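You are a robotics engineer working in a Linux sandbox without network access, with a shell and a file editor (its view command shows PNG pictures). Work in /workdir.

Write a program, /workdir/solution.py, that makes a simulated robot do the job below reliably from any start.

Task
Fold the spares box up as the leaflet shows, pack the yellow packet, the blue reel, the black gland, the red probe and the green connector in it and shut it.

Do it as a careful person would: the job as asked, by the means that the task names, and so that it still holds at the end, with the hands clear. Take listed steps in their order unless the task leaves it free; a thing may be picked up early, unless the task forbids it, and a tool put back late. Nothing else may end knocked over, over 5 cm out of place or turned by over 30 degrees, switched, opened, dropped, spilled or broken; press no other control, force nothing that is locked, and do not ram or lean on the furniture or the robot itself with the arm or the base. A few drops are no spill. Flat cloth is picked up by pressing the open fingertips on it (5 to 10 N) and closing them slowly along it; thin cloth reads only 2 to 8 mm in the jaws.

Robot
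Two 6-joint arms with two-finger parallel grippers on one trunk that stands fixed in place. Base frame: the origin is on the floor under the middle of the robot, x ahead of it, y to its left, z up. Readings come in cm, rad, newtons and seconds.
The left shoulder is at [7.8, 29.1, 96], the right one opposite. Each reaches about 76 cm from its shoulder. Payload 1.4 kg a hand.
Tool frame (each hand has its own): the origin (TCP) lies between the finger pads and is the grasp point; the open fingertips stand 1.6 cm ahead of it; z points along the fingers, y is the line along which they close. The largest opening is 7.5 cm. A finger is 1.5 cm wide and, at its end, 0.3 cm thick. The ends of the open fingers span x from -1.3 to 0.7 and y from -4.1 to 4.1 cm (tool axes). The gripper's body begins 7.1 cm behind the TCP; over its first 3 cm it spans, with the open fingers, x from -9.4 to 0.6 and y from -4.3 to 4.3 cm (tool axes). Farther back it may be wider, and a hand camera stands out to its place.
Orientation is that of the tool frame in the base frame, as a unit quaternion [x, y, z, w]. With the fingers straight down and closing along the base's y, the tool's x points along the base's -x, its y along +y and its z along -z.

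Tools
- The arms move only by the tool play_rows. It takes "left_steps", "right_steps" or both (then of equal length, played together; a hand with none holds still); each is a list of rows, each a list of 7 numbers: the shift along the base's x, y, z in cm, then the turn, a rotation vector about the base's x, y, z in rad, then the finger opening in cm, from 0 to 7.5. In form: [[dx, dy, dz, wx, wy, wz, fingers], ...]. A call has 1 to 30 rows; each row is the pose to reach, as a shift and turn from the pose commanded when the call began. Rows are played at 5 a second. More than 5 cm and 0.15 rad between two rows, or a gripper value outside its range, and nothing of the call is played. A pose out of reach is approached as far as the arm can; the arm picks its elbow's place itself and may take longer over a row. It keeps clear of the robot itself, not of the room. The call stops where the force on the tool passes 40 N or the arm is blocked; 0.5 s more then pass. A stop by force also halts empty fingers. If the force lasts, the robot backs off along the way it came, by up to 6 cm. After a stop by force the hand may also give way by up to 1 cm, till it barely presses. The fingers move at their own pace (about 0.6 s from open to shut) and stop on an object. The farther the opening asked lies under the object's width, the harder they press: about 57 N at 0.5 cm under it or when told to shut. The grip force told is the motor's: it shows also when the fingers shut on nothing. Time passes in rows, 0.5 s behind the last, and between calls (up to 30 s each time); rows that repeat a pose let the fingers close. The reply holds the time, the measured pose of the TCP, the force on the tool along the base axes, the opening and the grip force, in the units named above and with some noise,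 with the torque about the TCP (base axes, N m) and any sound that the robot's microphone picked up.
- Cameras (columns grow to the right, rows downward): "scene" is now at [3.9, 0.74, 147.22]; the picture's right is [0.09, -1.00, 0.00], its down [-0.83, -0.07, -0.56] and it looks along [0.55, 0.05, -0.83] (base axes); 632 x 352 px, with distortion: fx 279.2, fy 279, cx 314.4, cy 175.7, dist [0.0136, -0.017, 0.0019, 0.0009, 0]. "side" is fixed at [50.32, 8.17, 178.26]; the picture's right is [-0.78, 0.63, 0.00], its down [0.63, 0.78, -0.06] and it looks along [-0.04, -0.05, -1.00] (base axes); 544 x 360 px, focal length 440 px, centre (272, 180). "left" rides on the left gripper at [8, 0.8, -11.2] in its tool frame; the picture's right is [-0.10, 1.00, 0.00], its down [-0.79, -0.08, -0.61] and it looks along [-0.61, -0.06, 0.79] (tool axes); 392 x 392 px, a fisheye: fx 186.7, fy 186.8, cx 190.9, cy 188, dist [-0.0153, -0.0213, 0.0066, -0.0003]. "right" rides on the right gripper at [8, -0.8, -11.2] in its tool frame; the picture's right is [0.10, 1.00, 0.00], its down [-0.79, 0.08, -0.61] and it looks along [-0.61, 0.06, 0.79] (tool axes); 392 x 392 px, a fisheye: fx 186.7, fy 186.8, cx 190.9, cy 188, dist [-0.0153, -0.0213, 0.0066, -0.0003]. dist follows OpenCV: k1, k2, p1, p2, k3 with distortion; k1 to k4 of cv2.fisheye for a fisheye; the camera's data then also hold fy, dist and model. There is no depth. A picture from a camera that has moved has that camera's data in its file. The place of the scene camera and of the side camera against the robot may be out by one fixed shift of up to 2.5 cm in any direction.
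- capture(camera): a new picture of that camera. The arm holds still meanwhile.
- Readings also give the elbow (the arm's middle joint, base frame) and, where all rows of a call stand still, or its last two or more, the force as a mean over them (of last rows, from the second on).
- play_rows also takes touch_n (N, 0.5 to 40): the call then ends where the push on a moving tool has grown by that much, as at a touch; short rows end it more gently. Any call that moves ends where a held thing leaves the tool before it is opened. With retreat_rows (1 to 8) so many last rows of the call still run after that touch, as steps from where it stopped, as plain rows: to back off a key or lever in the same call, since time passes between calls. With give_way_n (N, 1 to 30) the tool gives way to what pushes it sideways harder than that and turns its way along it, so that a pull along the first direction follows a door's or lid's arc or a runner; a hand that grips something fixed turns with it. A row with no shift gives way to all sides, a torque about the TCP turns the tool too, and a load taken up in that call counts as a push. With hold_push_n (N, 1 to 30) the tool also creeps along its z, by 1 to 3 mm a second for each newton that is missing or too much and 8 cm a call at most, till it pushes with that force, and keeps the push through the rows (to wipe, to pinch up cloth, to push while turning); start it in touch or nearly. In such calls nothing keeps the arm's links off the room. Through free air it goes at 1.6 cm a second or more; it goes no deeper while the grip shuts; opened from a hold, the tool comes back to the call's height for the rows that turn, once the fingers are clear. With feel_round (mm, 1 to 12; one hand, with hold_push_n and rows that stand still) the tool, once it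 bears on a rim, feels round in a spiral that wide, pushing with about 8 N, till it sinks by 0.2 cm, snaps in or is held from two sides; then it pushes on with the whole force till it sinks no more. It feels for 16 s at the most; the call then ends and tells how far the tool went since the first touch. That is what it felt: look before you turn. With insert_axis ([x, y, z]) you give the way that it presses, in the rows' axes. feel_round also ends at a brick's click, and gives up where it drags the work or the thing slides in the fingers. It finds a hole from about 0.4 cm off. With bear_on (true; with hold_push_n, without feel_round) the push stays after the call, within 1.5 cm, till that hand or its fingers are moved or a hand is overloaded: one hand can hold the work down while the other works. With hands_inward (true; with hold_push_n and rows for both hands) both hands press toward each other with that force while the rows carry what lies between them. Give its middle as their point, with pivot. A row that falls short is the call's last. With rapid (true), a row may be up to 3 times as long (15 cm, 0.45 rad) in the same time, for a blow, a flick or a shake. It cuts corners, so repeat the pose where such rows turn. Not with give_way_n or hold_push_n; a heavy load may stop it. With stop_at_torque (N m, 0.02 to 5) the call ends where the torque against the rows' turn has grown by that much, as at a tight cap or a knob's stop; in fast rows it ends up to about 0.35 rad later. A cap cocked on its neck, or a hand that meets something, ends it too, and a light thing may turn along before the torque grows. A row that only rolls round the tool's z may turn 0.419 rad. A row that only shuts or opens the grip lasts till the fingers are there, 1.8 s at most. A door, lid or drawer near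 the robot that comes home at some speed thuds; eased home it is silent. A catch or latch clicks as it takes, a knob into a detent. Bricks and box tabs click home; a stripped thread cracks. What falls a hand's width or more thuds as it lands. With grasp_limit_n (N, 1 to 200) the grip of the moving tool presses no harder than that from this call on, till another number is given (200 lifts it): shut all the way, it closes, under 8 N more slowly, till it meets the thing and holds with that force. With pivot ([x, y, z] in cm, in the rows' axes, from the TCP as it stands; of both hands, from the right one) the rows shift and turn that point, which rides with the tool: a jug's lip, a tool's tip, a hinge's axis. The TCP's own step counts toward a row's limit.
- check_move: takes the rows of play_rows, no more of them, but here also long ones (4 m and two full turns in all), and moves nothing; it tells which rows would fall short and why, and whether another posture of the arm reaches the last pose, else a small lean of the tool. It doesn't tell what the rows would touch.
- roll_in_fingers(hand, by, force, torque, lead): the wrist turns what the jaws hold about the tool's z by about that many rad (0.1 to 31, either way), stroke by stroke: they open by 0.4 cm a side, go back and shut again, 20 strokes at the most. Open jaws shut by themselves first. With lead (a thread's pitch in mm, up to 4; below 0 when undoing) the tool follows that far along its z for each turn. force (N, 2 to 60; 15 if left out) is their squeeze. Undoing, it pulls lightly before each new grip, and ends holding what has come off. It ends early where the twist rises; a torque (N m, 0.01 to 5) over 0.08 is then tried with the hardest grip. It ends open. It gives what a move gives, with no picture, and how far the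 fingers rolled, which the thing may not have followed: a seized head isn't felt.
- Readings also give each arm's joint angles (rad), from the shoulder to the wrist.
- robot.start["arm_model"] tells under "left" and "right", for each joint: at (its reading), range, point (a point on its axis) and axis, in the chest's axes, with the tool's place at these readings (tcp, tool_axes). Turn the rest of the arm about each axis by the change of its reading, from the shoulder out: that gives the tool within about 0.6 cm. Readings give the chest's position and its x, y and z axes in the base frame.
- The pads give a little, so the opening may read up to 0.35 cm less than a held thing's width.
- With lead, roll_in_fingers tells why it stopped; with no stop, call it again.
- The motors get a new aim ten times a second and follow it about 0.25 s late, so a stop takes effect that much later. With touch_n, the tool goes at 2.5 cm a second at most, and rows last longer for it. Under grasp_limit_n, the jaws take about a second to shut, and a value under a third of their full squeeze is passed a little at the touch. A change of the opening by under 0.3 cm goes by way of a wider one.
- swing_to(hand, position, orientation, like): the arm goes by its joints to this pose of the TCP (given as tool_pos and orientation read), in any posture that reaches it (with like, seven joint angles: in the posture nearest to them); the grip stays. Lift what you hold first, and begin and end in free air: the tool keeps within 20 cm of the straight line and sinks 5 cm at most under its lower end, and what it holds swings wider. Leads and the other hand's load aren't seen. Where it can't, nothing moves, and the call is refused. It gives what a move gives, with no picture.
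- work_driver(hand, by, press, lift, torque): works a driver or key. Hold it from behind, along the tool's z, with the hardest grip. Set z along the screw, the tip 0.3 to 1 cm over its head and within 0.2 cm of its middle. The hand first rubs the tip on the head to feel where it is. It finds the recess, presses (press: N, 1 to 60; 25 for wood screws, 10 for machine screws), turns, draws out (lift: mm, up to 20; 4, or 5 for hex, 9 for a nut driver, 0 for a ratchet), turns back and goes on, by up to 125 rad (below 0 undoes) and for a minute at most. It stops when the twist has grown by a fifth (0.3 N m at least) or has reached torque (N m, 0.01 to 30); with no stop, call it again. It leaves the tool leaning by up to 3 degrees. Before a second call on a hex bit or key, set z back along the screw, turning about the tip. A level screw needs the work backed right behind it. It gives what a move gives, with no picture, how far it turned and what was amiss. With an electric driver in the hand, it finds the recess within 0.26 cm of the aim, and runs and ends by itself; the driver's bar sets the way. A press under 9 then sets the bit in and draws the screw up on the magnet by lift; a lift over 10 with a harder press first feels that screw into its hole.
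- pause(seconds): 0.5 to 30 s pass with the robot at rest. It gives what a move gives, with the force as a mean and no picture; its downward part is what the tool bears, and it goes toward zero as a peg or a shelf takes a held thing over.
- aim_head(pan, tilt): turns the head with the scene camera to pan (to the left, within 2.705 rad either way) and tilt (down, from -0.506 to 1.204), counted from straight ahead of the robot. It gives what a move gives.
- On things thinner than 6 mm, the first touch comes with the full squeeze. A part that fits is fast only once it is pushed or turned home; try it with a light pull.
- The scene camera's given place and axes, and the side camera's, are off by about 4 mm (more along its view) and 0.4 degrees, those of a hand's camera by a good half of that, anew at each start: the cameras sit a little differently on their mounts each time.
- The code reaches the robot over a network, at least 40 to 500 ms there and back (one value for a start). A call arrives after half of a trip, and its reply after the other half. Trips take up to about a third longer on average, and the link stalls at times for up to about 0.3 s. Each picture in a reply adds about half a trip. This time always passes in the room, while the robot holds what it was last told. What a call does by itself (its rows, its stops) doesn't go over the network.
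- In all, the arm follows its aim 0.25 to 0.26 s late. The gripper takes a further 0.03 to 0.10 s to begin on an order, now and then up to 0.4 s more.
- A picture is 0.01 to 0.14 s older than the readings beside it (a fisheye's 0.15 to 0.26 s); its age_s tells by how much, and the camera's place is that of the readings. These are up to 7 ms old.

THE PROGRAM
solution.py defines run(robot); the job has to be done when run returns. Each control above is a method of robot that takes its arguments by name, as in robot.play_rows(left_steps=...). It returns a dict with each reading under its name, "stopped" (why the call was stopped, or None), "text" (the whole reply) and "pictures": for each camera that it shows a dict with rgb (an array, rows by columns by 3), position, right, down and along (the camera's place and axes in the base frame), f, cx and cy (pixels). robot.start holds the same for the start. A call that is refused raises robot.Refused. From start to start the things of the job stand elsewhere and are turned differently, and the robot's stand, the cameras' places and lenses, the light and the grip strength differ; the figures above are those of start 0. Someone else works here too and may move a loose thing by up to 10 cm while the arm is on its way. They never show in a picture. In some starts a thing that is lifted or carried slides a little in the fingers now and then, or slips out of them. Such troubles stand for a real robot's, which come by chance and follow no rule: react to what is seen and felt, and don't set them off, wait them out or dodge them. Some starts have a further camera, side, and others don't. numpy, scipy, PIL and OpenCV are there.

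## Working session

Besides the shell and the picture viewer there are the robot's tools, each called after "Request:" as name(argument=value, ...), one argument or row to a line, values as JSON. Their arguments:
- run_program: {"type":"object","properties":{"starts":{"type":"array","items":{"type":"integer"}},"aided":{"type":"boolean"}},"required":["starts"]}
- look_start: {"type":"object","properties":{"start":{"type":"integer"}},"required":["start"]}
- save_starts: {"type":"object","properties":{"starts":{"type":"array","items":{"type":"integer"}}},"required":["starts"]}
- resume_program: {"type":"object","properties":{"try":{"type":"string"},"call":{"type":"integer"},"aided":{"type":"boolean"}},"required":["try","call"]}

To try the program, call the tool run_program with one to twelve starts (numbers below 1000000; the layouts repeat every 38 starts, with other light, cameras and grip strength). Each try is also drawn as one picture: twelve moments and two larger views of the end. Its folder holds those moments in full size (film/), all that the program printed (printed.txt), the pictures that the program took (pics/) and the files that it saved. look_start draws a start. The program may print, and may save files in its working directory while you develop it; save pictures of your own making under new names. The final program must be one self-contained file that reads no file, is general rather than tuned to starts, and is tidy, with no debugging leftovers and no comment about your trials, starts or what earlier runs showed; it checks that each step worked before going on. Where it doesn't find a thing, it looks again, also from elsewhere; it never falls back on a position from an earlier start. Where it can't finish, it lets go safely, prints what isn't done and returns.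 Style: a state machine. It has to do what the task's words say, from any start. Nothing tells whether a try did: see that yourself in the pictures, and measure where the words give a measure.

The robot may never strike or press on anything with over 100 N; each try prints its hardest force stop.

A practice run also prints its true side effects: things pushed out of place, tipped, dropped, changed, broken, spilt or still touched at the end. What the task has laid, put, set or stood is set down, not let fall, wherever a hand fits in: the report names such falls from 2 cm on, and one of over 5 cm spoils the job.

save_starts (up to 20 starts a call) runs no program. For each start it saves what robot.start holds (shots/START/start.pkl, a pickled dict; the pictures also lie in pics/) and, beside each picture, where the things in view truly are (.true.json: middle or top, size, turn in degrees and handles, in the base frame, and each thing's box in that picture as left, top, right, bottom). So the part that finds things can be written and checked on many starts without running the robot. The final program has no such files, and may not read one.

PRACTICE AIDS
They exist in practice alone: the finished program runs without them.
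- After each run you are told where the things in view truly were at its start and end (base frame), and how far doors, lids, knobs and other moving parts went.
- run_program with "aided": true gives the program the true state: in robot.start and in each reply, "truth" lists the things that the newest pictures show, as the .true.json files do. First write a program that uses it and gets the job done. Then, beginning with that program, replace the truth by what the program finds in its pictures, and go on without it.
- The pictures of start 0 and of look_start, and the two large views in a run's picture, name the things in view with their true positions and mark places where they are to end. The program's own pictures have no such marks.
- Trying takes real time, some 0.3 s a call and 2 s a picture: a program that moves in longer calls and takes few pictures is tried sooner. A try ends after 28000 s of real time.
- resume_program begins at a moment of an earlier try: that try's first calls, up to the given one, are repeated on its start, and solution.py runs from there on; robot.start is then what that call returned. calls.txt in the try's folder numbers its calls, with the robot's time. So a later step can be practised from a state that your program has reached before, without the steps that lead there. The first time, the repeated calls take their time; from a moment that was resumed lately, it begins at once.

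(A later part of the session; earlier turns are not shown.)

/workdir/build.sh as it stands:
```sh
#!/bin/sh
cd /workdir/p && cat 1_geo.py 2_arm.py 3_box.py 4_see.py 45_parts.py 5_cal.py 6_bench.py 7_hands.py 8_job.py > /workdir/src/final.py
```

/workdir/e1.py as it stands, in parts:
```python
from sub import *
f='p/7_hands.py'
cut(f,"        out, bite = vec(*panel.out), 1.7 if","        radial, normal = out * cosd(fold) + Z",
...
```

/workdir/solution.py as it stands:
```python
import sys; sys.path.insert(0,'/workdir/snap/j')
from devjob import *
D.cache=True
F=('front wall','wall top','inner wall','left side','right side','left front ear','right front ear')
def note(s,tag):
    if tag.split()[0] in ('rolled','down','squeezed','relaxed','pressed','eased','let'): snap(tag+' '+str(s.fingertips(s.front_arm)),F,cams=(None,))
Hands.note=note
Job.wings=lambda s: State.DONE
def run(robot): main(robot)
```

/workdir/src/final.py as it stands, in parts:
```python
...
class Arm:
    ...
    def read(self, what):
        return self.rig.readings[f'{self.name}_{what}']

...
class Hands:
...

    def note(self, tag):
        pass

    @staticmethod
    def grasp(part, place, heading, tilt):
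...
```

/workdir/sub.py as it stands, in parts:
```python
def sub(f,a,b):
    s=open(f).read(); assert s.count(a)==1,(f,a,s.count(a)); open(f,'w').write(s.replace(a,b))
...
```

```bash
cd /workdir && cat p/8_job.py
```

```text
# ------------------------------------------------------------------ the job

class State(Enum):
    SURVEY = 'finding the box and the parts'
    CLEAR = 'making room for the box'
    SIDES = 'folding up the sides'
    EARS = 'folding in the ears'
    FRONT = 'rolling over the front wall'
    WINGS = 'folding in the wings and the flap'
    LID = 'raising the lid'
    PACK = 'packing the parts'
    SHUT = 'shutting the box'
    DONE = 'done'
    RECOVER = 'backing off'
    GIVE_UP = 'giving up'


# The angles at which the hinges should come to rest while the box stands open.
OPEN = ({name: 86 if 'side' in name else 101 if 'wing' in name else 92 for name in HINGES} |
        {'front wall': 90, 'wall top': 84, 'inner wall': 96, 'back wall': 38, 'lid': 10, 'flap': 60})
# Where the box is best worked on: x, y, its turn, and how far its middle keeps from the leaflet and the table's edge.
STANDS = {'far side': (38.5, 5, 8, 19.5, 6), 'near edge': (38.5, 5, 8, 15.5, 10.3), 'near side': (38.5, 5, 8, 15.5, 6),
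          'square': (40, 0, 0, 16.5, 6), 'front': (40, 0, 0, 14.5, 6), 'lid': (40, 0, 0, 15, 10)}
# Spots round the flat blank that the fingers need as well.
FINGER_ROOM = np.vstack([lattice((-5, 0, 5), (-21,), (0,)), lattice((-15.8, 15.8), (-5, -2, 2, 5), (0,)),
                         lattice((-14.3, 14.3), (18, 21, 23), (0,)), lattice((-3, 0, 3), (31.8,), (0,))])


def wished(*names):
    return {name: OPEN[name] for name in names}


def corners(part, place):
    half = vec(*part.size) / 2
    return apply(place, part.body * (1, 1, 0) if part.round else lattice((-half[0], 0, half[0]), (-half[1], half[1]), (0,)))


class Job:
    """A state machine. Each state's handler does one thing, looks at the result and names the next state."""

    def __init__(self, robot):
        self.rig = Rig(robot)
        self.bench = Bench(self.rig)
        self.hands = None
        self.tries = Counter()
        self.unpacked = list(PARTS)
        self.grips = {part: [] for part in PARTS}   # the grips tried on each part where it lies now
        self.state = self.step = State.SURVEY   # the step is the last state that was part of the job proper
        self.trouble = None

    def run(self):
        while self.state is not State.DONE:
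            if self.state not in (State.RECOVER, State.GIVE_UP):
                self.step = self.state
            try:
                self.state = getattr(self, self.state.name.lower())()
            except Stopped:
                self.state = State.RECOVER
            except Stuck as trouble:
                self.state, self.trouble = State.GIVE_UP, trouble

    def may(self, what, limit):
        """Counts a try and tells whether it is within the limit."""
        self.tries[what] += 1
        return self.tries[what] <= limit

    def must(self, what, limit):
        if not self.may(what, limit):
            raise Stuck(f'{what} failed')

    @property
    def angles(self):
        return self.bench.box.angles

    @property
    def lid_slope(self):
        return self.angles['back wall'] + self.angles['lid']

    def free_hands(self):
        """Lifts both hands off the work and sets down what they carry where it came from."""
        self.tries['blocked'] += 1
        arms, again = self.rig.arms[::(-1) ** self.tries['blocked']], self.tries['blocked'] > 1
        if not again and (holder := next((arm for arm in arms if arm.pressing), None)):
            # The box has to be held down while the other hand comes off it.
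            arms = holder.other, holder
            holder.follow(holder.pressing, step=1)
        for arm in arms:
            if not arm.load and not arm.pressing:
                arm.grip(WIDE if self.step in (State.EARS, State.FRONT) else min(WIDE, arm.gap + 1.5), hold=2)
            arm.rise(4 * again * unit((arm.chain.shoulder - arm.reading()[:3, 3]) * (1, 1, 0)))
        for arm in self.rig.arms:
            if arm.load:
                self.hands.put(arm, arm.load)

    def recover(self):
        """Frees the hands after a move was cut short, and looks at what has come of it."""
        self.must('backing off', 40)
        self.free_hands()
        if self.step is not State.SURVEY:
            self.bench.look()
        self.tries['blocked'] = 0
        return self.step

    def give_up(self):
        steps = list(State)
        undone = [state.value for state in steps[steps.index(self.step):steps.index(State.DONE)]]
        print(f'Stopped because {self.trouble}. Not done: {", ".join(undone)}.')
        if self.unpacked:
            print(f'Not packed: {", ".join(part.name for part in self.unpacked)}.')
        for _ in range(3):
            with suppress(Stopped):
                self.free_hands()
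                self.bench.overview()
                break
        return State.DONE

    def survey(self):
        bench = self.bench
        self.must('the calibration', 4)
        if not bench.calibrate(bench.find_blank()):
            return State.SURVEY
        self.hands = Hands(bench)
        bench.map_table(bench.overview())
        bench.find_parts(PARTS)
        bench.map_table(bench.overview())
        return State.CLEAR

    def work_pose(self, stand):
        bench, sense = self.bench, self.hands.sense
        x, y, yaw, behind, before = STANDS[stand]
        return table_pose(max(min(x, bench.leaflet - behind), bench.front_edge + before),
                          min(y * sense, bench.left_edge - 29 + 9 * sense), 90 + (90 + yaw) * sense)

    def bring(self, stand, crease=(0, 0, 0)):
        """Drags the box to a stand. A crease that is to be pressed on has to end over the table, or the box would tip."""
        goal = self.work_pose(stand)
        for attempt in range(7):
            change = difference(self.bench.box.pose, goal)
            near = abs(change[0]) < 1.6 and abs(change[1]) < 2.5 and abs(change[5]) < 0.07
            borne = apply(self.bench.box.pose, crease)[0] > self.bench.front_edge + 0.5
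            if borne and (near or attempt >= 3):
                return
            if near:
                goal = pose(None, 0.4 * X) @ goal
            with self.bench.working({}):
                self.hands.drag(goal)
        raise Stuck('the box does not stay on the table')

    def arms_for(self, part):
        return sorted(self.rig.arms, key=lambda arm: norm(self.bench.places[part][:3, 3] - arm.chain.shoulder))

    def untried(self, part, grips):
        return [grip for grip in grips if grip not in self.grips[part]]

    def free_spots(self, part, arm, busy, relay):
        """Spots on the table for a part, the best first: clear of the busy points, uncrowded and in easy reach.
        A relay spot lies between the two arms, on the blank too while that is flat."""
        spots, room = PLAN[::3, ::3].reshape(-1, 3), self.bench.room[::3, ::3].ravel()
        others = [self.bench.places[other][:3, 3] for other in self.unpacked if other is not part]
        room = np.minimum(room, cdist(spots, np.reshape(others, (-1, 3))).min(1, initial=99) - 3.5)
        distance = norm((spots - arm.chain.shoulder)[:, :2])
        leeway = np.full(len(spots), 99) if relay and self.step is State.CLEAR else busy.query(spots[:, :2])[0]
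        leeway = leeway - part.size[0] / 2
        cost = (np.maximum(0, 4 - leeway) + 1.5 * np.maximum(0, 6 - room) + 0.3 * np.maximum(0, np.abs(distance - 38) - 10) +
                0.05 * norm(spots - (vec(40, 0, TABLE) if relay else self.bench.places[part][:3, 3])) * (1 + 5 * relay))
        usable = (room > 3.5) & (leeway > 1.7) & (distance < 56)
        return spots[usable][np.argsort(cost[usable])[:120]]

    def set_aside(self, part, busy):
        """Moves a part to a free spot from which it can be packed, or else to where the other hand can take it on."""
        bench, hands, place = self.bench, self.hands, self.bench.places[part]
        around, grips = {'obstacles': bench.box.surface()}, {}
        headings = [heading for heading in range(0, 360, 15) if part.size[0] < 6 or abs(sind(heading)) < 0.8]
        options = sorted(self.untried(part, product(headings, (10, 25, -8, -22, 38, -32, 45, 50))),
                         key=lambda o: abs(o[1] - 8) + (not part.round) * (45 * abs(sind(2 * o[0])) + 20 * abs(sind(o[0]))))
        for arm in self.arms_for(part):
            grips[arm] = arm.choose(partial(hands.grasp, part, place), options, 1, **around)
        for relay, (arm, (grip, margin)) in product((False, True), grips.items()):
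            spots, taker = self.free_spots(part, arm, busy, relay), arm.other if relay else arm
            for spot, skew in product(spots[:len(spots) * (margin > 0.1)], (0, 35, -35, 70, -70, 100, -100)):
                goal = table_pose(*spot[:2], bearing(spot - arm.chain.shoulder) - grip[0] + skew)
                goal[2, 3] += CARD * (norm(around['obstacles'] - spot).min() < 2)
                ways = hands.grasp(part, goal, *grip)
                if arm.margin(ways, **around) > min(margin, 1.2) - 0.1 and self.can_take(taker, part, goal, relay):
                    self.grips[part].append(grip)
                    if hands.pick(arm, part, grip) and hands.put(arm, ways[1]):
                        bench.places[part], self.grips[part] = goal, []
                    bench.find_parts(self.unpacked)
                    return
        arm = self.arms_for(part)[0]
        if not 62 < norm((place[:3, 3] - arm.chain.shoulder)[:2]) < 78:
            raise Stuck(f'the {part.name} is out of reach')
        hands.draw_closer(arm, part)
        bench.find_parts(self.unpacked)

    def can_take(self, arm, part, place, only_take):
        if only_take:
            return any(arm.margin(self.hands.grasp(part, place, heading, 25)) > 1.5 for heading in (0, 180))
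        return self.packing(arm, part, place, 1.4) is not None

    def packing(self, arm, part, place, needed):
        """The grip with which the arm can take a part from that place to its slot, and its pose there; or None."""
        hands = self.hands
        box = self.bench.box if self.step is State.PACK else Box(self.work_pose('lid'), OPEN)
        slot = apply(box.pose, (part.slot[0] * hands.sense, part.slot[1], CARD))
        azimuth = bearing(-hands.own_end(arm) if part.round else -hands.sense * X)

        def goal(heading):
            return pose(box.pose[:3, :3] @ turn(Z, azimuth - heading), slot)

        def plan(*grip):
            return hands.grasp(part, place, *grip) + hands.grasp(part, goal(grip[0]), *grip)

        options = [(heading, tilt) for tilt in (18, 8, 28, 36) for heading in range(0, 360, 45 if part.round else 180)]
        grip, margin = arm.choose(plan, self.untried(part, options), 1.4, obstacles=box.surface())
        return (grip, goal(grip[0])) if margin >= needed else None

    def clear(self):
        """Sets aside each part that lies where the box will go, or that could not be packed from where it lies."""
        bench = self.bench
        blank = Box(np.eye(4)).surface()
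        goals = [self.work_pose(stand) for stand in STANDS]
        path = [blend(bench.box.pose, goal, share) for goal in goals[:2] for share in np.linspace(0, 1, 6)]
        busy = cKDTree(np.vstack([apply(T, blank) for T in path + goals] + [apply(T, FINGER_ROOM) for T in goals])[:, :2])
        for part in PARTS:
            place = bench.places[part]
            in_the_way = busy.query(corners(part, place)[:, :2])[0].min() < 1.1
            if in_the_way or not any(self.packing(arm, part, place, 1) for arm in self.arms_for(part)):
                if self.may(f'setting aside the {part.name}', 5):
                    self.set_aside(part, busy)
                    return State.CLEAR
        bench.look()
        return State.SIDES

    def start_crease(self, arm, name, stand, enough):
        """Gives one more stroke to a panel that lies too flat for a finger, or to a wing that the finger has slid off.
        Tells whether it needed one."""
        angle, pushes = max(0, self.angles[name]), self.tries[f'folding the {name}']
        enough = 84.9 if pushes and 'wing' in name else enough + 5 * pushes
        if angle > enough or angle > 15 and self.tries[f'deepening the {name}'] > 1 + pushes:
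            return False
        self.tries[f'deepening the {name}'] += angle > 15
        self.must(f'creasing the {name}', 25)
        self.bring(stand, PANELS[name].hinge)
        with self.bench.working({name: 13 if name == 'wall top' else angle + 18}):
            self.hands.pinch_up(arm, name, angle, self.tries[f'creasing the {name}'] - 1)
        return True

    def sides(self):
        hands, names = self.hands, ('left side', 'right side')[::int(self.hands.sense)]
        creases = zip(('wall top', *names), ('far side', 'far side', 'near edge'), (10.5, 20, 26))
        if any(self.start_crease(hands.front_arm, *crease) for crease in creases):
            return State.SIDES
        for name, arm, stand in zip(names, (hands.front_arm, hands.lid_arm), ('far side', 'near side')):
            if self.angles[name] < 81 and self.may(f'folding the {name}', 3 if self.angles[name] > 76 else 5):
                self.bring(stand)
                with self.bench.working(wished(name) | {ear: -10 for ear in HINGES if PANELS[ear].parent == name}):
                    hands.hold_down(arm.other, 9.5 * hands.own_end(arm.other)[1])
                    hands.push_over(arm, name, 152, 15.5, 14 + 1.3 * self.tries[f'folding the {name}'])
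                    arm.other.rise()
                return State.SIDES
            if self.angles[name] < 70:
                raise Stuck(f'the {name} does not stay up')
        return State.EARS

    def ears(self):
        hands = self.hands
        for end, arm, y in (('back', hands.lid_arm, -10.5), ('front', hands.front_arm, 4.5)):
            names = [name for name in (f'left {end} ear', f'right {end} ear') if self.angles[name] < 76]
            if names:
                self.must(f'folding in the {end} ears', 4)
                self.bring('square')
                with self.bench.working(wished('left side', 'right side', *names) | {'wall top': 13}):
                    if end == 'front' and self.angles['wall top'] > 24 - 7 * (self.tries['folding in the front ears'] > 1):
                        hands.hold_down(arm, -15)
                        arm.rise()
                    hands.hold_down(arm.other, y)
                    for name in names:
                        hands.fold_ear(arm, name)
                    arm.other.rise()
                return State.EARS
        return State.FRONT

    def front(self):
        """The wall is locked once both tabs have been heard to click home."""
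        hands, locked = self.hands, wished('front wall', 'wall top', 'inner wall')
        standing = self.angles['front wall'] > 78 and self.angles['wall top'] + self.angles['inner wall'] > 160
        if not standing:
            self.must('rolling over the front wall', 7)
            self.rig.clicks = 0
        elif self.rig.clicks >= 2 or not self.may('driving the tabs home', 7):
            return State.WINGS
        elif self.tries['driving the tabs home'] % 2:
            with self.bench.working(locked):
                hands.press_wall_top()
            return State.FRONT
        self.bring('front')
        with self.bench.working(locked):
            hands.hold_down(hands.lid_arm, 4.5)
            if standing:
                hands.straddle_front()
            else:
                hands.roll_front()
            hands.lock_front()
            hands.lid_arm.rise()
        return State.FRONT

    def wings(self):
        if self.angles['front wall'] < 70:
            return State.FRONT
        hands, names = self.hands, (*('left wing', 'right wing')[::int(self.hands.sense)], 'flap')
        creases = zip(names, ('square', 'lid', 'square'), (21, 28, 20))
        if any(self.start_crease(hands.lid_arm, *crease) for crease in creases):
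            return State.WINGS
        for name in names:
            # The wings have to drop into the box freely; the flap keeps its spring, which holds the lid shut.
            tries = self.tries[f'folding the {name}']
            if self.angles[name] < (45 if name == 'flap' else 85 if tries < 3 else 80):
                self.must(f'folding the {name}', 10)
                self.bring('square')
                with self.bench.working(wished(name)):
                    if name == 'flap':
                        hands.hold_down(hands.front_arm, 14.5)
                        hands.push_over(hands.lid_arm, name, 104 + 7 * tries, 20)
                    else:
                        hands.hold_down(hands.front_arm, 9, 22)
                        hands.push_over(hands.lid_arm, name, 165, (15, 19, 12)[tries % 3], 12)
                    hands.front_arm.rise()
                return State.WINGS
        return State.LID

    def lid(self):
        hands = self.hands
        if self.angles['front wall'] < 70:
            return State.FRONT
        if self.lid_slope > (36 if self.tries['raising the lid'] < 4 else 20):
            return State.PACK
        self.must('raising the lid', 7)
        if self.lid_slope < 6:
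            self.bring('lid')
        self.rig.headroom = TABLE + 20
        low = self.lid_slope < 16
        with self.bench.working({'back wall': 20, 'lid': 5, 'flap': self.angles['flap']} if low else wished('back wall', 'lid')):
            hands.hold_down(hands.front_arm, -1, 38)
            if low:
                hands.lift_lid()
            else:
                hands.raise_lid()
            hands.front_arm.rise()
        return State.LID

    def inside(self, part, slack):
        """Whether a part lies in the box and, but for that slack, out of the way of the wings and the flap."""
        x, y, _ = apply(inverse(self.bench.box.pose), corners(part, self.bench.places[part])).T
        return np.abs(x).max() < 7.8 + slack and -5.3 - slack < y.min() and y.max() < 7 + slack

    def pack(self):
        if not self.unpacked:
            return State.SHUT
        bench, hands, part = self.bench, self.hands, self.unpacked[0]
        self.must(f'packing the {part.name}', 7)
        for arm in self.arms_for(part):
            if plan := self.packing(arm, part, bench.places[part], 0.5):
                grip, goal = plan
                above, way = hands.grasp(part, goal, *grip)
                self.grips[part].append(grip)
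                with bench.working({}):
                    laid = hands.pick(arm, part, grip) and hands.put(arm, way)
                    if laid:
                        bench.places[part], self.grips[part] = goal, []
                        arm.go(replace(above, gap=None), above, hold=2)
                        bench.locate(part, arm)
                if not laid:
                    bench.find_parts(self.unpacked)
                if self.inside(part, 0 if self.tries[f'packing the {part.name}'] < 3 else 2):
                    self.unpacked.remove(part)
                return State.PACK
        if self.inside(part, 2):
            self.unpacked.remove(part)
        else:
            self.set_aside(part, cKDTree(bench.box.surface()[:, :2]))
        return State.PACK

    def shut(self):
        shut = {'back wall': 88, 'lid': 93, 'flap': 86}
        if self.angles['front wall'] < 70:
            raise Stuck('the front wall has come open')
        if self.lid_slope <= 20:
            return State.LID
        if self.lid_slope > 163 and self.angles['flap'] > 70:
            if self.lid_slope > (176 if self.may('pressing the lid', 2) else 171):
                return State.DONE
            self.must('shutting the lid', 6)
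            with self.bench.working(shut):
                self.hands.press_lid()
            return State.SHUT
        self.must('shutting the lid', 6)
        self.rig.headroom = TABLE + 22
        with self.bench.working(shut):
            self.hands.lower_lid()
            self.hands.tuck_flap()
            self.rig.pause(5)
        return State.SHUT


def run(robot):
    Job(robot).run()
```

```bash
cd /workdir && cat p/1_geo.py p/2_arm.py; cat mk.sh fk.sh sub.py; cat x3.py
```

```text
"""Folds the spares box as its leaflet shows, packs five parts in it and shuts it.

Lengths are in cm, forces in N and angles in degrees (joints and rotation vectors in rad).
The box frame has its origin under the middle of the base, X toward the right side and Y toward the lid.
"""
import re
from collections import Counter
from contextlib import contextmanager, suppress
from dataclasses import dataclass, field, replace
from enum import Enum
from functools import cached_property, partial
from itertools import product

import cv2
import numpy as np
from scipy.spatial import cKDTree
from scipy.spatial.distance import cdist
from scipy.spatial.transform import Rotation

TABLE = 72.0
CARD = 0.28


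class Stopped(Exception):
    """A move was cut short: the hands have to back off and the step be judged anew."""


class Stuck(Exception):
    """A step cannot be done."""


# ------------------------------------------------------------------ geometry

X, Y, Z = np.eye(3)


def vec(*values):
    return np.array(values, float)


def norm(v):
    return np.linalg.norm(v, axis=-1)


def unit(v):
    return v / (norm(v)[..., None] + 1e-12)


def sind(angle):
    return np.sin(np.radians(angle))


def cosd(angle):
    return np.cos(np.radians(angle))


def bearing(v):
    return np.degrees(np.arctan2(v[1], v[0]))


def wrap(angle):
    return (angle + 180) % 360 - 180


def rotation(vector):
    return cv2.Rodrigues(np.array(vector, float))[0]


def turn(axis, angle):
    return rotation(unit(axis) * np.radians(angle))


def rotvec(R):
    return Rotation.from_matrix(R).as_rotvec()


def pose(R=None, position=(0, 0, 0)):
    T = np.eye(4)
    T[:3, 3] = position
    if R is not None:
        T[:3, :3] = R
    return T


def table_pose(x, y, yaw):
    return pose(turn(Z, yaw), (x, y, TABLE))


def inverse(T):
    return pose(T[:3, :3].T, -T[:3, :3].T @ T[:3, 3])


def apply(T, points):
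    return np.asarray(points, float) @ T[:3, :3].T + T[:3, 3]


def nudge(change):
    """The pose change made of a shift and a rotation vector."""
    return pose(rotation(change[3:6]), change[:3])


def difference(A, B):
    """The shift and the rotation vector from pose A to pose B."""
    return np.r_[B[:3, 3] - A[:3, 3], rotvec(B[:3, :3] @ A[:3, :3].T)]


def blend(A, B, share):
    change = difference(A, B) * share
    return pose(rotation(change[3:]) @ A[:3, :3], A[:3, 3] + change[:3])


def tool_axes(along, closing):
    """The orientation with the fingers pointing along one direction and closing along the other."""
    z = unit(along)
    y = unit(closing - z * (closing @ z))
    return np.array([np.cross(y, z), y, z]).T


def facing(azimuth, tilt=0, lean=0):
    """Fingers down, camera behind them as seen along the azimuth; tilt lifts them forward, lean sideways."""
    return turn(Z, azimuth) @ turn(Y, -tilt) @ turn(X, lean) @ np.diag([-1.0, 1.0, -1.0])


# ------------------------------------------------------------------ arms

JOINT_LOW = vec(-2.583, -1.536, 0.035, -1.536, 0.035, -2.059)
JOINT_HIGH = vec(1.2, 2.059, 3.054, 1.536, 3.107, 2.059)
SERVO_STIFFNESS = vec(80, 80, 80, 10, 10, 10)                    # N m per rad
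JOINT_FLEX = np.radians([0.15, 0.04, 0.06, 0.48, 0.48, 0.48])    # rad per N m, unseen by the motors
WIDE = 7.5
TIP = vec(0.15, 0, 1.58)


def lattice(xs, ys, zs):
    return np.array(list(product(xs, ys, zs)), float)


# The hand above its fingers, as centres of small balls in the tool frame.
HAND = np.vstack([lattice((-8.4, -6.4, -4.4, -2.4, -0.4), (-3.5, -1.2, 1.2, 3.5), (-8, -10)),
                  lattice((-6.4, -2.4), (-2, 2), (-12, -14.5, -17, -19.5)),
                  lattice((7.5, 9), (-1, 1), (-11, -13)), lattice((0, 2.5, 5), (0,), (-14,)),
                  lattice((-5, -7), (0,), (-5.5,))])
BULK = np.vstack([HAND, lattice((-9, -1), (-5.5, 5.5), (-9, -11))])     # what the robot keeps off its own body
HAND_AND_FINGERS = np.vstack([HAND, lattice((-0.3,), (0,), (1, -1, -3, -5)), lattice((-2.5,), (0,), (-2.5, -5))])


def finger_section(back):
    """The corners of the shut fingers that far behind their tips, from TIP."""
    half = np.interp(back, (0, 1.58, 3.58, 7.1), (0.3, 0.7, 1.3, 2.3))
    slant = np.interp(back, (0, 1.58, 4.1, 5.8, 7.1), (-0.4, -2, -4, -6, -9.5))
    return lattice((0.7, slant), (half, -half), (TIP[2] - back,)) - TIP


FINGERS = np.vstack([finger_section(back) for back in np.arange(0, 7.1, 0.2)])


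@dataclass
class Way:
    """A waypoint: the true tool pose, the opening and the force to exert at a point of the tool."""
    pose: np.ndarray
    gap: float = None
    push: np.ndarray = field(default_factory=lambda: np.zeros(3))
    at: np.ndarray = field(default_factory=TIP.copy)

    @classmethod
    def to(cls, point, R, gap=None, push=(0, 0, 0), at=TIP):
        return cls(pose(R, point - R @ at), gap, np.array(push, float), at)

    def moved(self, shift, gap=None):
        """The same waypoint, shifted and without force."""
        return Way(pose(None, shift) @ self.pose, self.gap if gap is None else gap, at=self.at)

    @property
    def point(self):
        return apply(self.pose, self.at)


class Chain:
    """The kinematics of one arm as its motors see it."""

    def __init__(self, model, side):
        moving = [0, 1, 3, 4, 5, 6]
        chest = pose(None, (0, 0, 96))
        u, _, vt = np.linalg.svd(np.array(model['tool_axes']).T)
        self.side = side
        self.shoulder = vec(6, 30 * side, 96)
        self.zero = np.array(model['at'])[moving]
        self.points = apply(chest, np.array(model['point'])[moving])
        self.axes = unit(np.array(model['axis'])[moving])
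        self.tool = chest @ pose(u @ vt, model['tcp'])

    def forward(self, q):
        """The tool pose and each joint's place and axis."""
        T, points, axes = np.eye(4), [], []
        for point, axis, angle in zip(self.points, self.axes, q - self.zero):
            points.append(apply(T, point))
            axes.append(T[:3, :3] @ axis)
            R = rotation(axis * angle)
            T = T @ pose(R, point - R @ point)
        return T @ self.tool, np.array(points), np.array(axes)

    def backward(self, T):
        """The joint angles for tool poses, how much reach is left over, and where the wrist's two big joints are."""
        x, y, z, p = (T[..., :3, k] for k in range(4))
        wrist = p - 16.63 * z - 4.4 * x - self.shoulder
        azimuth = np.arctan2(wrist[..., 1], wrist[..., 0])
        c, s = np.cos(azimuth), np.sin(azimuth)
        pitch = np.arctan2(-z[..., 2], z[..., 0] * c + z[..., 1] * s)
        pitch = np.where(pitch < -np.pi / 2, pitch + 2 * np.pi, pitch)
        out = np.hypot(wrist[..., 0], wrist[..., 1]) - 2 - 7.4 * np.cos(pitch)
        up = wrist[..., 2] + 7.4 * np.sin(pitch)
        upper, fore, span = 26.4, 25.22, np.hypot(out, up)
        bend = np.arccos(np.clip((span ** 2 - upper ** 2 - fore ** 2) / (2 * upper * fore), -1, 1))
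        shoulder = np.pi / 2 - np.arctan2(up, out) - np.arctan2(fore * np.sin(bend), upper + fore * np.cos(bend))
        elbow = bend + 0.2402
        yaw = np.arcsin(np.clip(z[..., 1] * c - z[..., 0] * s, -1, 1))
        normal = np.stack([np.sin(pitch) * c, np.sin(pitch) * s, np.cos(pitch)], -1)
        roll = np.arctan2((y * normal).sum(-1), -(x * normal).sum(-1))
        q = np.stack([-self.side * azimuth, shoulder, elbow, pitch + np.pi / 2 - shoulder - elbow,
                      np.pi / 2 + self.side * yaw, -self.side * roll], -1)
        from_trunk = np.hypot(np.maximum(0, (out + 2) * c - 9), np.maximum(0, up + 8)) - 4.5
        reach = np.min([upper + fore - span, from_trunk, 15 * np.minimum(q - JOINT_LOW, JOINT_HIGH - q).min(-1)], 0)
        return q, reach, self.shoulder + np.vstack([wrist, np.stack([(out + 2) * c, (out + 2) * s, up], -1)])

    def torques(self, q, loads):
        """The joint torques in N m from loads given as (link, point, force)."""
        _, points, axes = self.forward(q)
        return sum((axes * np.cross(point - points, force)).sum(1) * (np.arange(6) <= link)
                   for link, point, force in loads) / 100

    def flex(self, q, push, at):
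        """How far the links bend under their weight and under a push of the tool."""
        T, points, _ = self.forward(q)
        return JOINT_FLEX * self.torques(q, [(1, points[1:3].mean(0), -14.7 * Z), (2, points[2:4].mean(0), -9.8 * Z),
                                             (3, points[4], -7.8 * Z), (5, apply(T, (-3, 0, -10)), -8.8 * Z),
                                             (5, apply(T, at), -push)])

    def displaced(self, T, q, change):
        return self.forward(q + change)[0] @ inverse(self.forward(q)[0]) @ T


class Arm:
    """One arm, moved in true poses: its calibration, its give and its friction are made up for here."""

    # The likely size of its errors: six joint offsets, the camera's mount, the shoulder's place and tilt.
    ERRORS = np.r_[np.radians([1, 1, 1, 2.5, 2.5, 2.5]), 0.3, 0.3, 0.4, np.radians([0.3] * 3), [1.5] * 3,
                   np.radians([1, 1])]

    def __init__(self, rig, name, side):
        self.rig, self.name, self.side = rig, name, side
        self.chain = Chain(rig.readings['arm_model'][name], side)
        self.set_errors(np.zeros(len(self.ERRORS)))
        self.trim = np.zeros(6)
        self.command, self.opening = self.reading(), min(WIDE, self.gap)
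        self.adrift = True      # the commanded pose is only roughly known
        self.other = None
        self.pressing = None    # the waypoint at which it holds the box down
        self.load = None        # while it carries a part: the waypoint at which it took it

    def set_errors(self, errors):
        shoulder = pose(None, self.chain.shoulder)
        self.offsets, self.mount = errors[:6], nudge(errors[6:12])
        self.base = shoulder @ nudge(np.r_[errors[12:], 0]) @ inverse(shoulder)

    def read(self, what):
        return self.rig.readings[f'{self.name}_{what}']

    @property
    def gap(self):
        return self.read('finger_gap')

    def reading(self):
        return pose(Rotation.from_quat(self.read('orientation')).as_matrix(), self.read('tool_pos'))

    def pose(self, push=np.zeros(3), reading=None):
        """Where the tool truly is."""
        T = self.reading() if reading is None else reading
        q = self.chain.backward(T)[0]
        return self.base @ self.chain.displaced(T, q, self.offsets + self.chain.flex(q, push, TIP))

    def hides(self, eye, point):
        """Whether the hand is in the way from the eye to the point."""
        fingers = [lattice((0,), (side * (self.gap / 2 + 0.3),), (1, -0.5, -2, -3.5, -5)) for side in (1, -1)]
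        rays = apply(self.pose(), np.vstack([HAND, *fingers])) - eye
        sight = unit(point - eye)
        return ((rays @ sight > 8) & (norm(np.cross(rays, sight)) < 1.5)).any()

    def joints(self, T):
        return self.chain.backward(inverse(self.base) @ T)[0]

    def aim(self, way):
        """The pose to command so that the tool comes to the waypoint and pushes as asked."""
        T, q = inverse(self.base) @ way.pose, self.joints(way.pose)
        load = self.chain.torques(q, [(5, apply(T, way.at), way.push)])
        change = self.trim - self.offsets - self.chain.flex(q, way.push, way.at) + load / SERVO_STIFFNESS
        return self.chain.displaced(T, q, change)

    def eased(self, way):
        """The waypoint with no more force than the arm can exert there without being taken for blocked."""
        lag = norm(self.aim(way)[:3, 3] - self.aim(Way(way.pose))[:3, 3])
        return replace(way, push=way.push * min(1, 9 / max(lag, 1)))

    def margin(self, ways, obstacles=np.zeros((0, 3))):
        """The least room left by reach, joint ranges, the robot's body, the things around and the other arm."""
        poses = np.array([way.pose for way in ways])
        _, reach, wrist = self.chain.backward(inverse(self.base) @ poses)
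        if reach.min() < -1:
            return reach.min()
        aims = np.array([self.aim(way) for way in ways])
        pushing, (x, _, z) = self.chain.backward(aims)[1], np.vstack([apply(T, BULK) for T in aims]).T
        hand, whole = (np.vstack([apply(T, points) for T in poses]) for points in (HAND, HAND_AND_FINGERS))
        other = self.other.pose()
        other_hand, other_wrist = apply(other, HAND_AND_FINGERS), self.other.chain.backward(other)[2]
        return min(reach.min(), pushing.min(), np.maximum(x - 17.3, z - 90).min(), self.rig.clearance(hand).min() - 1.5,
                   self.rig.clearance(wrist).min() - 5.5, cdist(whole, other_hand).min() - 2.5,
                   cdist(wrist, other_hand).min() - 6.5, cdist(whole, other_wrist).min() - 6.5,
                   cdist(hand, obstacles).min(initial=99) - 1.8, cdist(wrist, obstacles).min(initial=99) - 6)

    def choose(self, plan, options, enough=1.5, **around):
        """The first option whose waypoints leave enough room, or else the one that leaves most."""
        self.trim = np.zeros(6)
        best, most = None, -np.inf
        for option in options:
            margin = self.margin(plan(*option), **around)
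            if margin > most:
                best, most = option, margin
            if most >= enough:
                break
        return best, most

    def plan(self, plan, options, enough=1.5):
        return plan(*self.choose(plan, options, enough)[0])

    def go(self, *ways, **options):
        return self.rig.move({self: ways}, **options)

    def follow(self, *ways, **options):
        """Goes through the waypoints, even if the card slips from between the fingers on the way."""
        for _ in range(5):
            reached = self.go(*ways, **options)
            if reached is None:
                break
            ways = ways[min(reached + 1, len(ways) - 1):]

    def grip(self, gap, **options):
        """Moves only the fingers."""
        return self.rig.move({self: [Way(None, gap)]}, **options)

    def settle(self, way, limit=0.04):
        self.rig.settle({self: way}, limit)

    def press(self, way):
        """Sets the fingertips down at the waypoint and leaves them pushing."""
        self.travel(way.moved(8 * Z))
        self.settle(way.moved(0.8 * Z))
        self.follow(way.moved(-0.5 * Z), way, step=0.4, hold=1, grasp_limit_n=200)
        self.pressing = way

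    def leave(self, *shifts, step=3):
        """Stops pressing and goes by these shifts from where it is."""
        self.trim, self.pressing = np.zeros(6), None
        self.follow(*map(Way(self.pose()).moved, shifts), step=step)

    def rise(self, shift=(0, 0, 0)):
        self.leave(0.8 * Z, 4 * Z - 4 * self.pose()[:3, 2] + shift)

    def resync(self):
        """Makes the commanded pose known again; for free air."""
        self.command = T = self.reading()
        try:
            self.rig.take(self.rig.robot.swing_to(
                hand=self.name, position=T[:3, 3].tolist(), like=self.read('joint angles'),
                orientation=Rotation.from_matrix(T[:3, :3]).as_quat().tolist()))
            self.adrift = False
        except self.rig.robot.Refused:
            pass

    def aloft(self, T, height):
        """The pose lifted to the height, tilted as far as it takes to stay in reach, and drawn back from the shelf."""
        position = T[:3, 3] + Z * max(0, height - apply(T, TIP)[2])
        axis = np.cross(position - self.chain.shoulder, Z)
        poses = np.array([pose(turn(axis, angle) @ T[:3, :3], position) for angle in range(0, 42, 3)])
        _, reach, wrist = self.chain.backward(inverse(self.base) @ poses)
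        best = np.argmax(np.minimum(np.minimum(reach, 1.2), self.rig.clearance(wrist).reshape(2, -1).min(0) - 5))
        points = np.vstack([apply(poses[best], HAND), wrist[best::len(poses)] + (4, 4, 0)])[:, :2]
        return pose(None, (X + Y) * min(0, (self.rig.shelf - points).max(1).min() - 2)) @ poses[best]

    def route(self, way, height):
        """Waypoints up, across by the joints and down to the goal."""
        self.trim = np.zeros(6)
        start, end = self.aloft(self.pose(), height), self.aloft(way.pose, height)
        first, last = self.joints(start), self.joints(end)
        shares = np.linspace(0, 1, int(np.abs(last - first).max() / 0.18) + 2)[1:-1]
        between = [self.aloft(self.base @ self.chain.forward(first + (last - first) * share)[0], height)
                   for share in shares]
        return [Way(T) for T in (start, *between)] + [Way(end, way.gap), way]

    def travel(self, way, height=None):
        return self.rig.travel({self: way}, height)


class Rig:
    """The robot: its readings, its two arms and its cameras."""

    def __init__(self, robot):
        self.robot, self.readings = robot, dict(robot.start)
        self.arms = self.left, self.right = Arm(self, 'left', 1), Arm(self, 'right', -1)
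        self.left.other, self.right.other = self.right, self.left
        self.head = np.eye(4)
        self.headroom = TABLE + 12      # fingertips at this height pass over all that is on the table
        self.horizon = [0], [np.inf]    # for each y, the x at which the leaflet stands
        self.shelf = vec(999, 999)      # the near corner of what stands beside the table
        self.clicks = 0

    def clearance(self, points):
        """How far these points keep from the robot's body, the table, the leaflet and the shelf."""
        x, y, z = points.T
        return np.min([np.maximum(x - 16, z - 89.5), z - TABLE, np.interp(y, *self.horizon) + 0.2 * (z - TABLE) + 1.5 - x,
                       (self.shelf - points[:, :2]).max(1)], 0)

    def take(self, reply):
        self.readings.update(reply)
        self.clicks += reply.get('heard', '').count('click')
        return reply

    def pause(self, seconds):
        self.take(self.robot.pause(seconds=seconds))

    def view(self, arm=None):
        """A new picture from a hand's camera, or else from the head's."""
        camera = arm.name if arm else 'scene'
        view = View(self.take(self.robot.capture(camera=camera))['pictures'][camera], arm)
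        view.pose = self.camera_pose(view)
        return view

    def camera_pose(self, view):
        if view.arm is None:
            return view.nominal @ self.head
        return view.arm.pose(reading=view.reading) @ view.arm.mount @ inverse(view.reading) @ view.nominal

    def travel(self, goals, height=None):
        routes = {}
        for arm, way in goals.items():
            routes[arm] = arm.route(way, height or self.headroom)
            if arm.adrift:
                arm.go(routes[arm][0], hold=1)
                arm.resync()
        slipped = self.move(routes, step=4)
        for arm, way in goals.items():
            if slipped is None and way.point[2] < TABLE + 16 and norm(apply(arm.pose(), way.at) - way.point) > 5:
                raise Stopped('the hand did not get there')
        return slipped

    def settle(self, goals, limit):
        """Goes to waypoints and trims away what friction and unforeseen forces leave, by up to that many rad."""
        paths = {arm: [way] for arm, way in goals.items()}
        self.move(paths, hold=1)
        for _ in range(4):
            poses = {arm: arm.pose(way.push) for arm, way in goals.items()}
            if all(norm(apply(poses[arm], way.at) - way.point) < 0.15 and norm(difference(poses[arm], way.pose)[3:]) < 0.02
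                   for arm, way in goals.items()):
                break
            for arm, way in goals.items():
                arm.trim = np.clip(arm.trim + 0.8 * (arm.joints(way.pose) - arm.joints(poses[arm])), -limit, limit)
            self.move(paths, hold=1)

    @staticmethod
    def rows(paths, first, step, ramp, hold):
        """Cuts paths, from that waypoint on, into rows short enough to be played.
        Each row has its waypoint's number and each arm's pose and opening."""
        rows, now = [], {arm: (arm.command, arm.opening) for arm in paths}
        for number in range(first, max(len(path) for path in paths.values())):
            goal, count = {}, 1
            for arm, path in paths.items():
                way, (T, gap) = path[min(number, len(path) - 1)], now[arm]
                goal[arm] = (T if way.pose is None else arm.aim(way), gap if way.gap is None else way.gap)
                change = difference(T, goal[arm][0])
                count = max(count, norm(change[:3]) / step, norm(change[3:]) / 0.135,
                            ramp * abs(goal[arm][1] - gap) / 0.9)
            for share in np.linspace(0, 1, int(np.ceil(count)) + 1)[1:]:
                row = {}
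                for arm in paths:
                    gap = now[arm][1] + (goal[arm][1] - now[arm][1]) * (share if ramp else 1)
                    last = rows[-1][1][arm][1] if rows else arm.opening
                    # A very small change of the opening would go by way of a wider one.
                    row[arm] = (blend(now[arm][0], goal[arm][0], share), last if abs(gap - last) < 0.33 else gap)
                rows.append((number, row))
            now = goal
        return rows + rows[-1:] * hold

    def play(self, rows, options):
        """Plays rows in one call and keeps track of what is commanded.
        Returns the waypoint at which the call ended early, or None."""
        steps = {f'{arm.name}_steps': [[*difference(arm.command, row[arm][0]).tolist(), float(np.clip(row[arm][1], 0, WIDE))]
                                       for _, row in rows] for arm in rows[0][1]}
        reply = self.take(self.robot.play_rows(**steps, **options))
        short = {arm: text for key, text in reply.items() for arm in rows[0][1] if arm.name in key and 'reach' in key}
        ends = [int(number) for text in (reply['stopped'] or '', *short.values()) for number in re.findall(r'row (\d+)', text)]
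        end = min(ends + [len(rows)]) - 1
        for arm, (T, gap) in rows[end][1].items():
            if arm in short:
                before = rows[end - 1][1][arm][0] if end else arm.command
                missing = float((re.findall(r'short by ([\d.]+) cm', short[arm]) or [0])[0])
                T, arm.adrift = blend(T, before, min(1, missing / (norm(difference(T, before)[:3]) + 0.01))), True
            arm.command, arm.opening = T, gap
        if reply['stopped']:
            for arm in self.arms:
                arm.command, arm.adrift = arm.reading(), True
        return rows[end][0] if short or reply['stopped'] else None

    def move(self, paths, step=3.0, hold=0, ramp=False, **options):
        """Plays the arms' paths together, leaving out waypoints that are out of reach. Returns the number of the
        waypoint at which a held thing left the fingers, or None; raises Stopped when a hand ran into something."""
        rows = self.rows(paths, 0, step, ramp, hold)
        while rows:
            ended = self.play(rows[:30], options)
            if stop := self.readings['stopped']:
                if 'left the tool' not in stop:
                    raise Stopped(stop)
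                for arm in self.arms:
                    if arm.pressing and arm not in paths:
                        arm.follow(arm.pressing, step=1)
                return ended
            rows = rows[30:] if ended is None else self.rows(paths, ended + 1, step, ramp, hold)
        return None
#!/bin/sh
# mk.sh NAME [extra.py]: snapshot the sources and write a dev solution.py
cd /workdir && ./build.sh && mkdir -p snap/$1 && cp src/final.py snap/$1/ && sed "s#/workdir/src#/workdir/snap/$1#" src/devjob.py > snap/$1/devjob.py
{ echo "import sys; sys.path.insert(0,'/workdir/snap/$1')"; echo "from devjob import *"; [ -n "$2" ] && cat $2; echo "def run(robot): main(robot)"; } > solution.py
#!/bin/sh
python3 fake.py "$@" 2>&1 | grep -v 'rise leave\|^pinch_up\|^fold_ear' | grep '===\|margin\|drag\|draw_\|END\|Stopped\|Error\|<.* -[0-9.]*>\|<.* 0\.[0-8]>' | cut -c1-100 | awk '{printf "%s%s", (/===/?"\n":" | "), $0}' | tr -s ' '
def sub(f,a,b):
    s=open(f).read(); assert s.count(a)==1,(f,a,s.count(a)); open(f,'w').write(s.replace(a,b))
def cut(f,a,b,new):
    s=open(f).read(); i=s.index(a); j=s.index(b,i) if b else len(s); open(f,'w').write(s[:i]+new+s[j:])
D.cache=True
F=('front wall','wall top','inner wall','left side','right side','left front ear','right front ear')
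def note(s,tag):
    if tag.split()[0] in ('upright','rolled','down','squeezed','relaxed','pressed','eased','let'): snap(tag+' '+str(s.fingertips(s.front_arm)),F,cams=(None,))
Hands.note=note
```

```bash
cd /workdir && cat p/6_bench.py
```

```text
# ------------------------------------------------------------------ the bench

CAMERA = vec(8, 0, -11.2)           # a hand's camera in the tool frame
SIGHT = unit(vec(-0.14, 0, 1))      # the middle of what it sees past the fingers


def looking(eye, target, azimuth):
    """The waypoint that has the hand's camera at the eye and the target in sight."""
    R, sight = facing(azimuth), unit(target - eye)
    R = turn(np.cross(R @ SIGHT, sight), np.degrees(np.arccos(R @ SIGHT @ sight))) @ R
    return Way.to(eye, R, WIDE, at=CAMERA)


class Bench:
    """What is known of the table, the box and the parts, and the looking that finds it out."""

    # For the left arm, and mirrored for the right: where its camera is put for calibration and which way it faces.
    STATIONS = ((28, 20, 104, -20), (34, 32, 100, -75), (26, 2, 103, 0), (44, 26, 102, -110), (30, 0, 101, 25),
                (39, 12, 103, -60), (22, 26, 98, -45), (40, 14, 106, 40), (28, -2, 101, -30), (40, 22, 101, -10),
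                (34, 10, 98, -95), (24, 12, 96, 20))
    # Likewise for a search: where the camera is put, which spot it looks at and which way it faces.
    LOOKOUTS = (((33, 18, 104), (48, 26), 0), ((42, 22, 104), (62, 6), -35), ((36, 22, 102), (28, 0), -90),
                ((30, 36, 102), (34, 44), 30))

    def __init__(self, rig):
        self.rig = rig
        self.box = None
        self.hoped = {}     # the angles that the hinges being worked on should come to
        self.places = {}    # each part's pose on the table, with X along its length
        self.room = self.front_edge = self.left_edge = self.leaflet = None

    @property
    def sense(self):
        """1 if the box has its lid to the robot's right and its right side toward the robot, else -1."""
        return -np.sign(self.box.pose[0, 0])

    def park(self):
        self.rig.travel({arm: Way.to(vec(26, 44 * arm.side, 102), facing(20 * arm.side, 10)) for arm in self.rig.arms})

    def overview(self):
        """A picture from the head with the arms out of the way."""
        self.park()
        return self.rig.view()

    def find_blank(self):
        for pan in (0, 0.4, -0.4):
            self.rig.take(self.rig.robot.aim_head(pan=pan, tilt=1.0))
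            view = self.overview()
            box, share = fit_box([view], search_box(view, Box(table_pose(45, 0, 0)), np.arange(0, 360, 4)))
            if share > 0.5:
                self.box = box
                self.map_table(view)
                return view
        raise Stuck('the flat box is not to be seen')

    def map_table(self, view):
        """Finds the table's edges, the leaflet's foot and how much room there is round each spot, parts aside."""
        pixels, (x, y, _) = view.project(PLAN), np.moveaxis(PLAN, 2, 0)
        blank = cv2.dilate(sample(box_mask(view, self.box), pixels), np.ones((5, 5))) > 127
        bare = cv2.morphologyEx(sample(np.uint8(view.table) * 255, pixels), cv2.MORPH_OPEN, np.ones((3, 3))) > 127
        free = cv2.morphologyEx(np.uint8(bare | blank), cv2.MORPH_CLOSE, np.ones((3, 3)))
        labels = cv2.connectedComponents(free, connectivity=4)[1]
        free = labels == np.bincount(labels[blank]).argmax()
        ahead = np.abs(y[0]) < 32
        self.front_edge = np.percentile(np.where(free, x, 99).min(0)[ahead], 60)
        self.left_edge = np.median(np.where(free, y, -99).max(1)[np.abs(x[:, 0] - self.front_edge - 20) < 15])
        self.rig.shelf = vec(self.front_edge + 24, self.left_edge + 1)
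        far = np.where(free & ahead, x, 0).max(0)
        far = np.where((far > 50) & (y[0] < self.left_edge - 3), far, 99)
        self.rig.horizon = y[0], -cv2.dilate(-far, np.ones((7, 1))).ravel()
        self.leaflet = np.percentile(far[np.abs(y[0]) < 22], 20)
        for place in self.places.values():
            free |= norm(PLAN - place[:3, 3]) < 5
        free &= (x >= self.front_edge) & (y <= self.left_edge)
        self.room = cv2.distanceTransform(np.uint8(np.pad(free, 1)), cv2.DIST_L2, 5)[1:-1, 1:-1] * PLAN_CELL

    def calibrate(self, overview):
        """Tells whether the arms and cameras could be calibrated on the flat blank."""
        rig, calibration = self.rig, Calibration(self.rig, self.box)
        middle = apply(self.box.pose, (0, 6, 0))
        shift = np.clip(middle - (44, -2, TABLE), (-2, -12, 0), (4, 4, 0))
        calibration.add_view(overview)
        for arm in rig.arms:
            for number, (x, y, z, azimuth) in enumerate(self.STATIONS):
                ways = (looking(vec(x, y * arm.side, z) + share * shift, middle, azimuth * arm.side) for share in (1, 0))
                if way := next((way for way in ways if arm.margin([way]) > 0.7), None):
                    arm.travel(way)
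                    arm.go(way, hold=1)
                    if calibration.add_view(rig.view(arm)) and number < 3:
                        calibration.solve()
            calibration.add_view(self.overview())
        if not calibration.finish():
            return False
        for arm in rig.arms:
            def plan(y, tilt):
                point = apply(calibration.box.pose, (0, y, CARD))
                return [Way.to(point, facing(bearing(point - arm.chain.shoulder), tilt), 0, -14 * Z)]

            way, = arm.plan(plan, product(vec(-4, -14, 8, 20) * arm.side * self.sense, (10, 25, 40)), 2)
            way = arm.eased(way)
            arm.press(way)
            calibration.add_touch(arm, way.push)
            arm.rise()
            self.overview()
        calibration.solve(2)
        self.box = calibration.box
        return True

    def watch(self, height=92, aside=26):
        """Pictures of the box from the head and from both its ends."""
        middle = apply(self.box.pose, (0, 4, 0))
        x, y = np.clip(middle[0] - 6, 30, 38), np.clip(middle[1], -10, 10)
        self.rig.travel({arm: arm.plan(lambda back: [Way.to(vec(x - back, y + aside * arm.side, height),
                                                            facing(-80 * arm.side, 35))], product((0, 3, 6, 9)))[0]
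                         for arm in self.rig.arms})
        return [self.rig.view(arm) for arm in (None, *self.rig.arms)]

    def look(self):
        """Measures anew where the box stands and how far the hinges that were worked on are folded."""
        for stand, doubted in (((), {}), ((98, 30), self.box.angles)):
            box, share = measure(self.watch(*stand), self.box, doubted | self.hoped)
            if share > 0.45:
                self.box, self.hoped = box, {}
                return
        raise Stuck('the box no longer stands as it should')

    @contextmanager
    def working(self, hoped):
        """Wraps a piece of work on the box, which is measured afterwards."""
        self.hoped = hoped
        yield
        self.look()

    def spot(self, view, part, around, within):
        """What looks most like the part near a point: how much so, and its pose. What lies a long way off or where
        another part is counts less, and what would lie in or behind a wall of the box is a shadow."""
        x, y, _ = np.moveaxis(FINE_PLAN, 2, 0)
        allowed = (norm(FINE_PLAN - around) < within) & (x > self.front_edge - 4) & (y < self.left_edge + 2)
        others = [place[:3, 3] for other, place in self.places.items() if other is not part]
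        best, eye, surface = (0, np.eye(4)), view.pose[:3, 3], self.box.surface()
        walls = surface[np.abs(surface[:, 2] - TABLE - 1.7) < 0.9, :2]
        for overlap, place in sightings(view, part, allowed):
            point = place[:3, 3]
            worth = overlap - 0.16 * norm(point - around) / within - 0.25 * any(norm(point - other) < 2.8 for other in others)
            hidden = self.box.hides(point + [1.3 * Z], eye)[0] or any(arm.hides(eye, point + Z) for arm in self.rig.arms)
            if worth > best[0] and not hidden and norm(walls - point[:2]).min(initial=99) > 0.4 * part.size[1]:
                best = worth, pose(None, CARD * Z * (norm(surface - point).min() < 1)) @ place
        return best

    def search_views(self):
        yield self.overview()
        for (eye, target, azimuth), arm in product(self.LOOKOUTS, self.rig.arms):
            way = looking(vec(*eye) * (1, arm.side, 1), vec(*target, TABLE) * (1, arm.side, 1), azimuth * arm.side)
            if arm.margin([way]) > 1:
                arm.travel(way)
                arm.go(way, hold=1)
                yield self.rig.view(arm)
                self.park()

    def find_parts(self, parts):
        """Looks for these parts from the head and, as long as one is in doubt, from elsewhere."""
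        before, best = dict(self.places), dict.fromkeys(parts, 0)
        for view in self.search_views():
            # The dark sides of other parts can pass for the black one, so that comes last.
            for part in sorted(parts, key=lambda part: 'black' in part.name):
                last = before.get(part, self.box.pose)
                worth, place = self.spot(view, part, last[:3, 3], 70)
                if part in before and norm(place[:3, 3] - last[:3, 3]) < 1.5 and worth < 0.7:
                    worth, place = worth + 0.2, last
                if worth > max(best[part], 0.35):
                    best[part], self.places[part] = worth, place
            if min(best.values(), default=1) > 0.62:
                break
        self.park()
        for part in parts:
            if not best[part]:
                raise Stuck(f'the {part.name} is not to be seen')

    def locate(self, part, arm):
        """Looks with a hand's camera for a part near where it should lie, and tells whether it is there."""
        expected = self.places[part]
        worth, place = self.spot(self.rig.view(arm), part, expected[:3, 3], 13)
        if worth > 0.35:
            twist = bearing(expected[:, 0]) - bearing(place[:, 0])
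            self.places[part] = place @ pose(turn(Z, twist if part.round else 180 * round(twist / 180)))
        return worth > 0.35
```

```bash
cd /workdir && mkdir -p bak && cp -r p bak/p_j && python3 - <<'E'
import re
from sub import *
f='p/7_hands.py'
s=open(f).read()
s=re.sub(r"^ +self\.note\(.*\)\n","",s,flags=re.M)
s=s.replace("    def note(self, tag):\n        pass\n\n","")
open(f,'w').write(s)
E
grep -n "note\|print(" p/*; ./build.sh; python3 -m pyflakes src/final.py 2>&1 | head; awk 'length>125' src/final.py | wc -l; awk 'length>130' src/final.py | wc -l; timeout 500 ./fk.sh 3 | tail -n 6 | cut -c1-400; cp src/final.py solution.py; echo
```

```text
p/8_job.py:109:        print(f'Stopped because {self.trouble}. Not done: {", ".join(undone)}.')
p/8_job.py:111:            print(f'Not packed: {", ".join(part.name for part in self.unpacked)}.')
python3.13: No module named pyflakes
12
2

=== start 3 | drag | drag | drag | drag | margin right -0.2 <genexpr> start_crease pinch_up | margin right 0.2 <genexpr> start_crease pinch_up | Stopped because shutting the lid failed. Not done: shutting the box. | END SHUT 1454 s cpu 7
```

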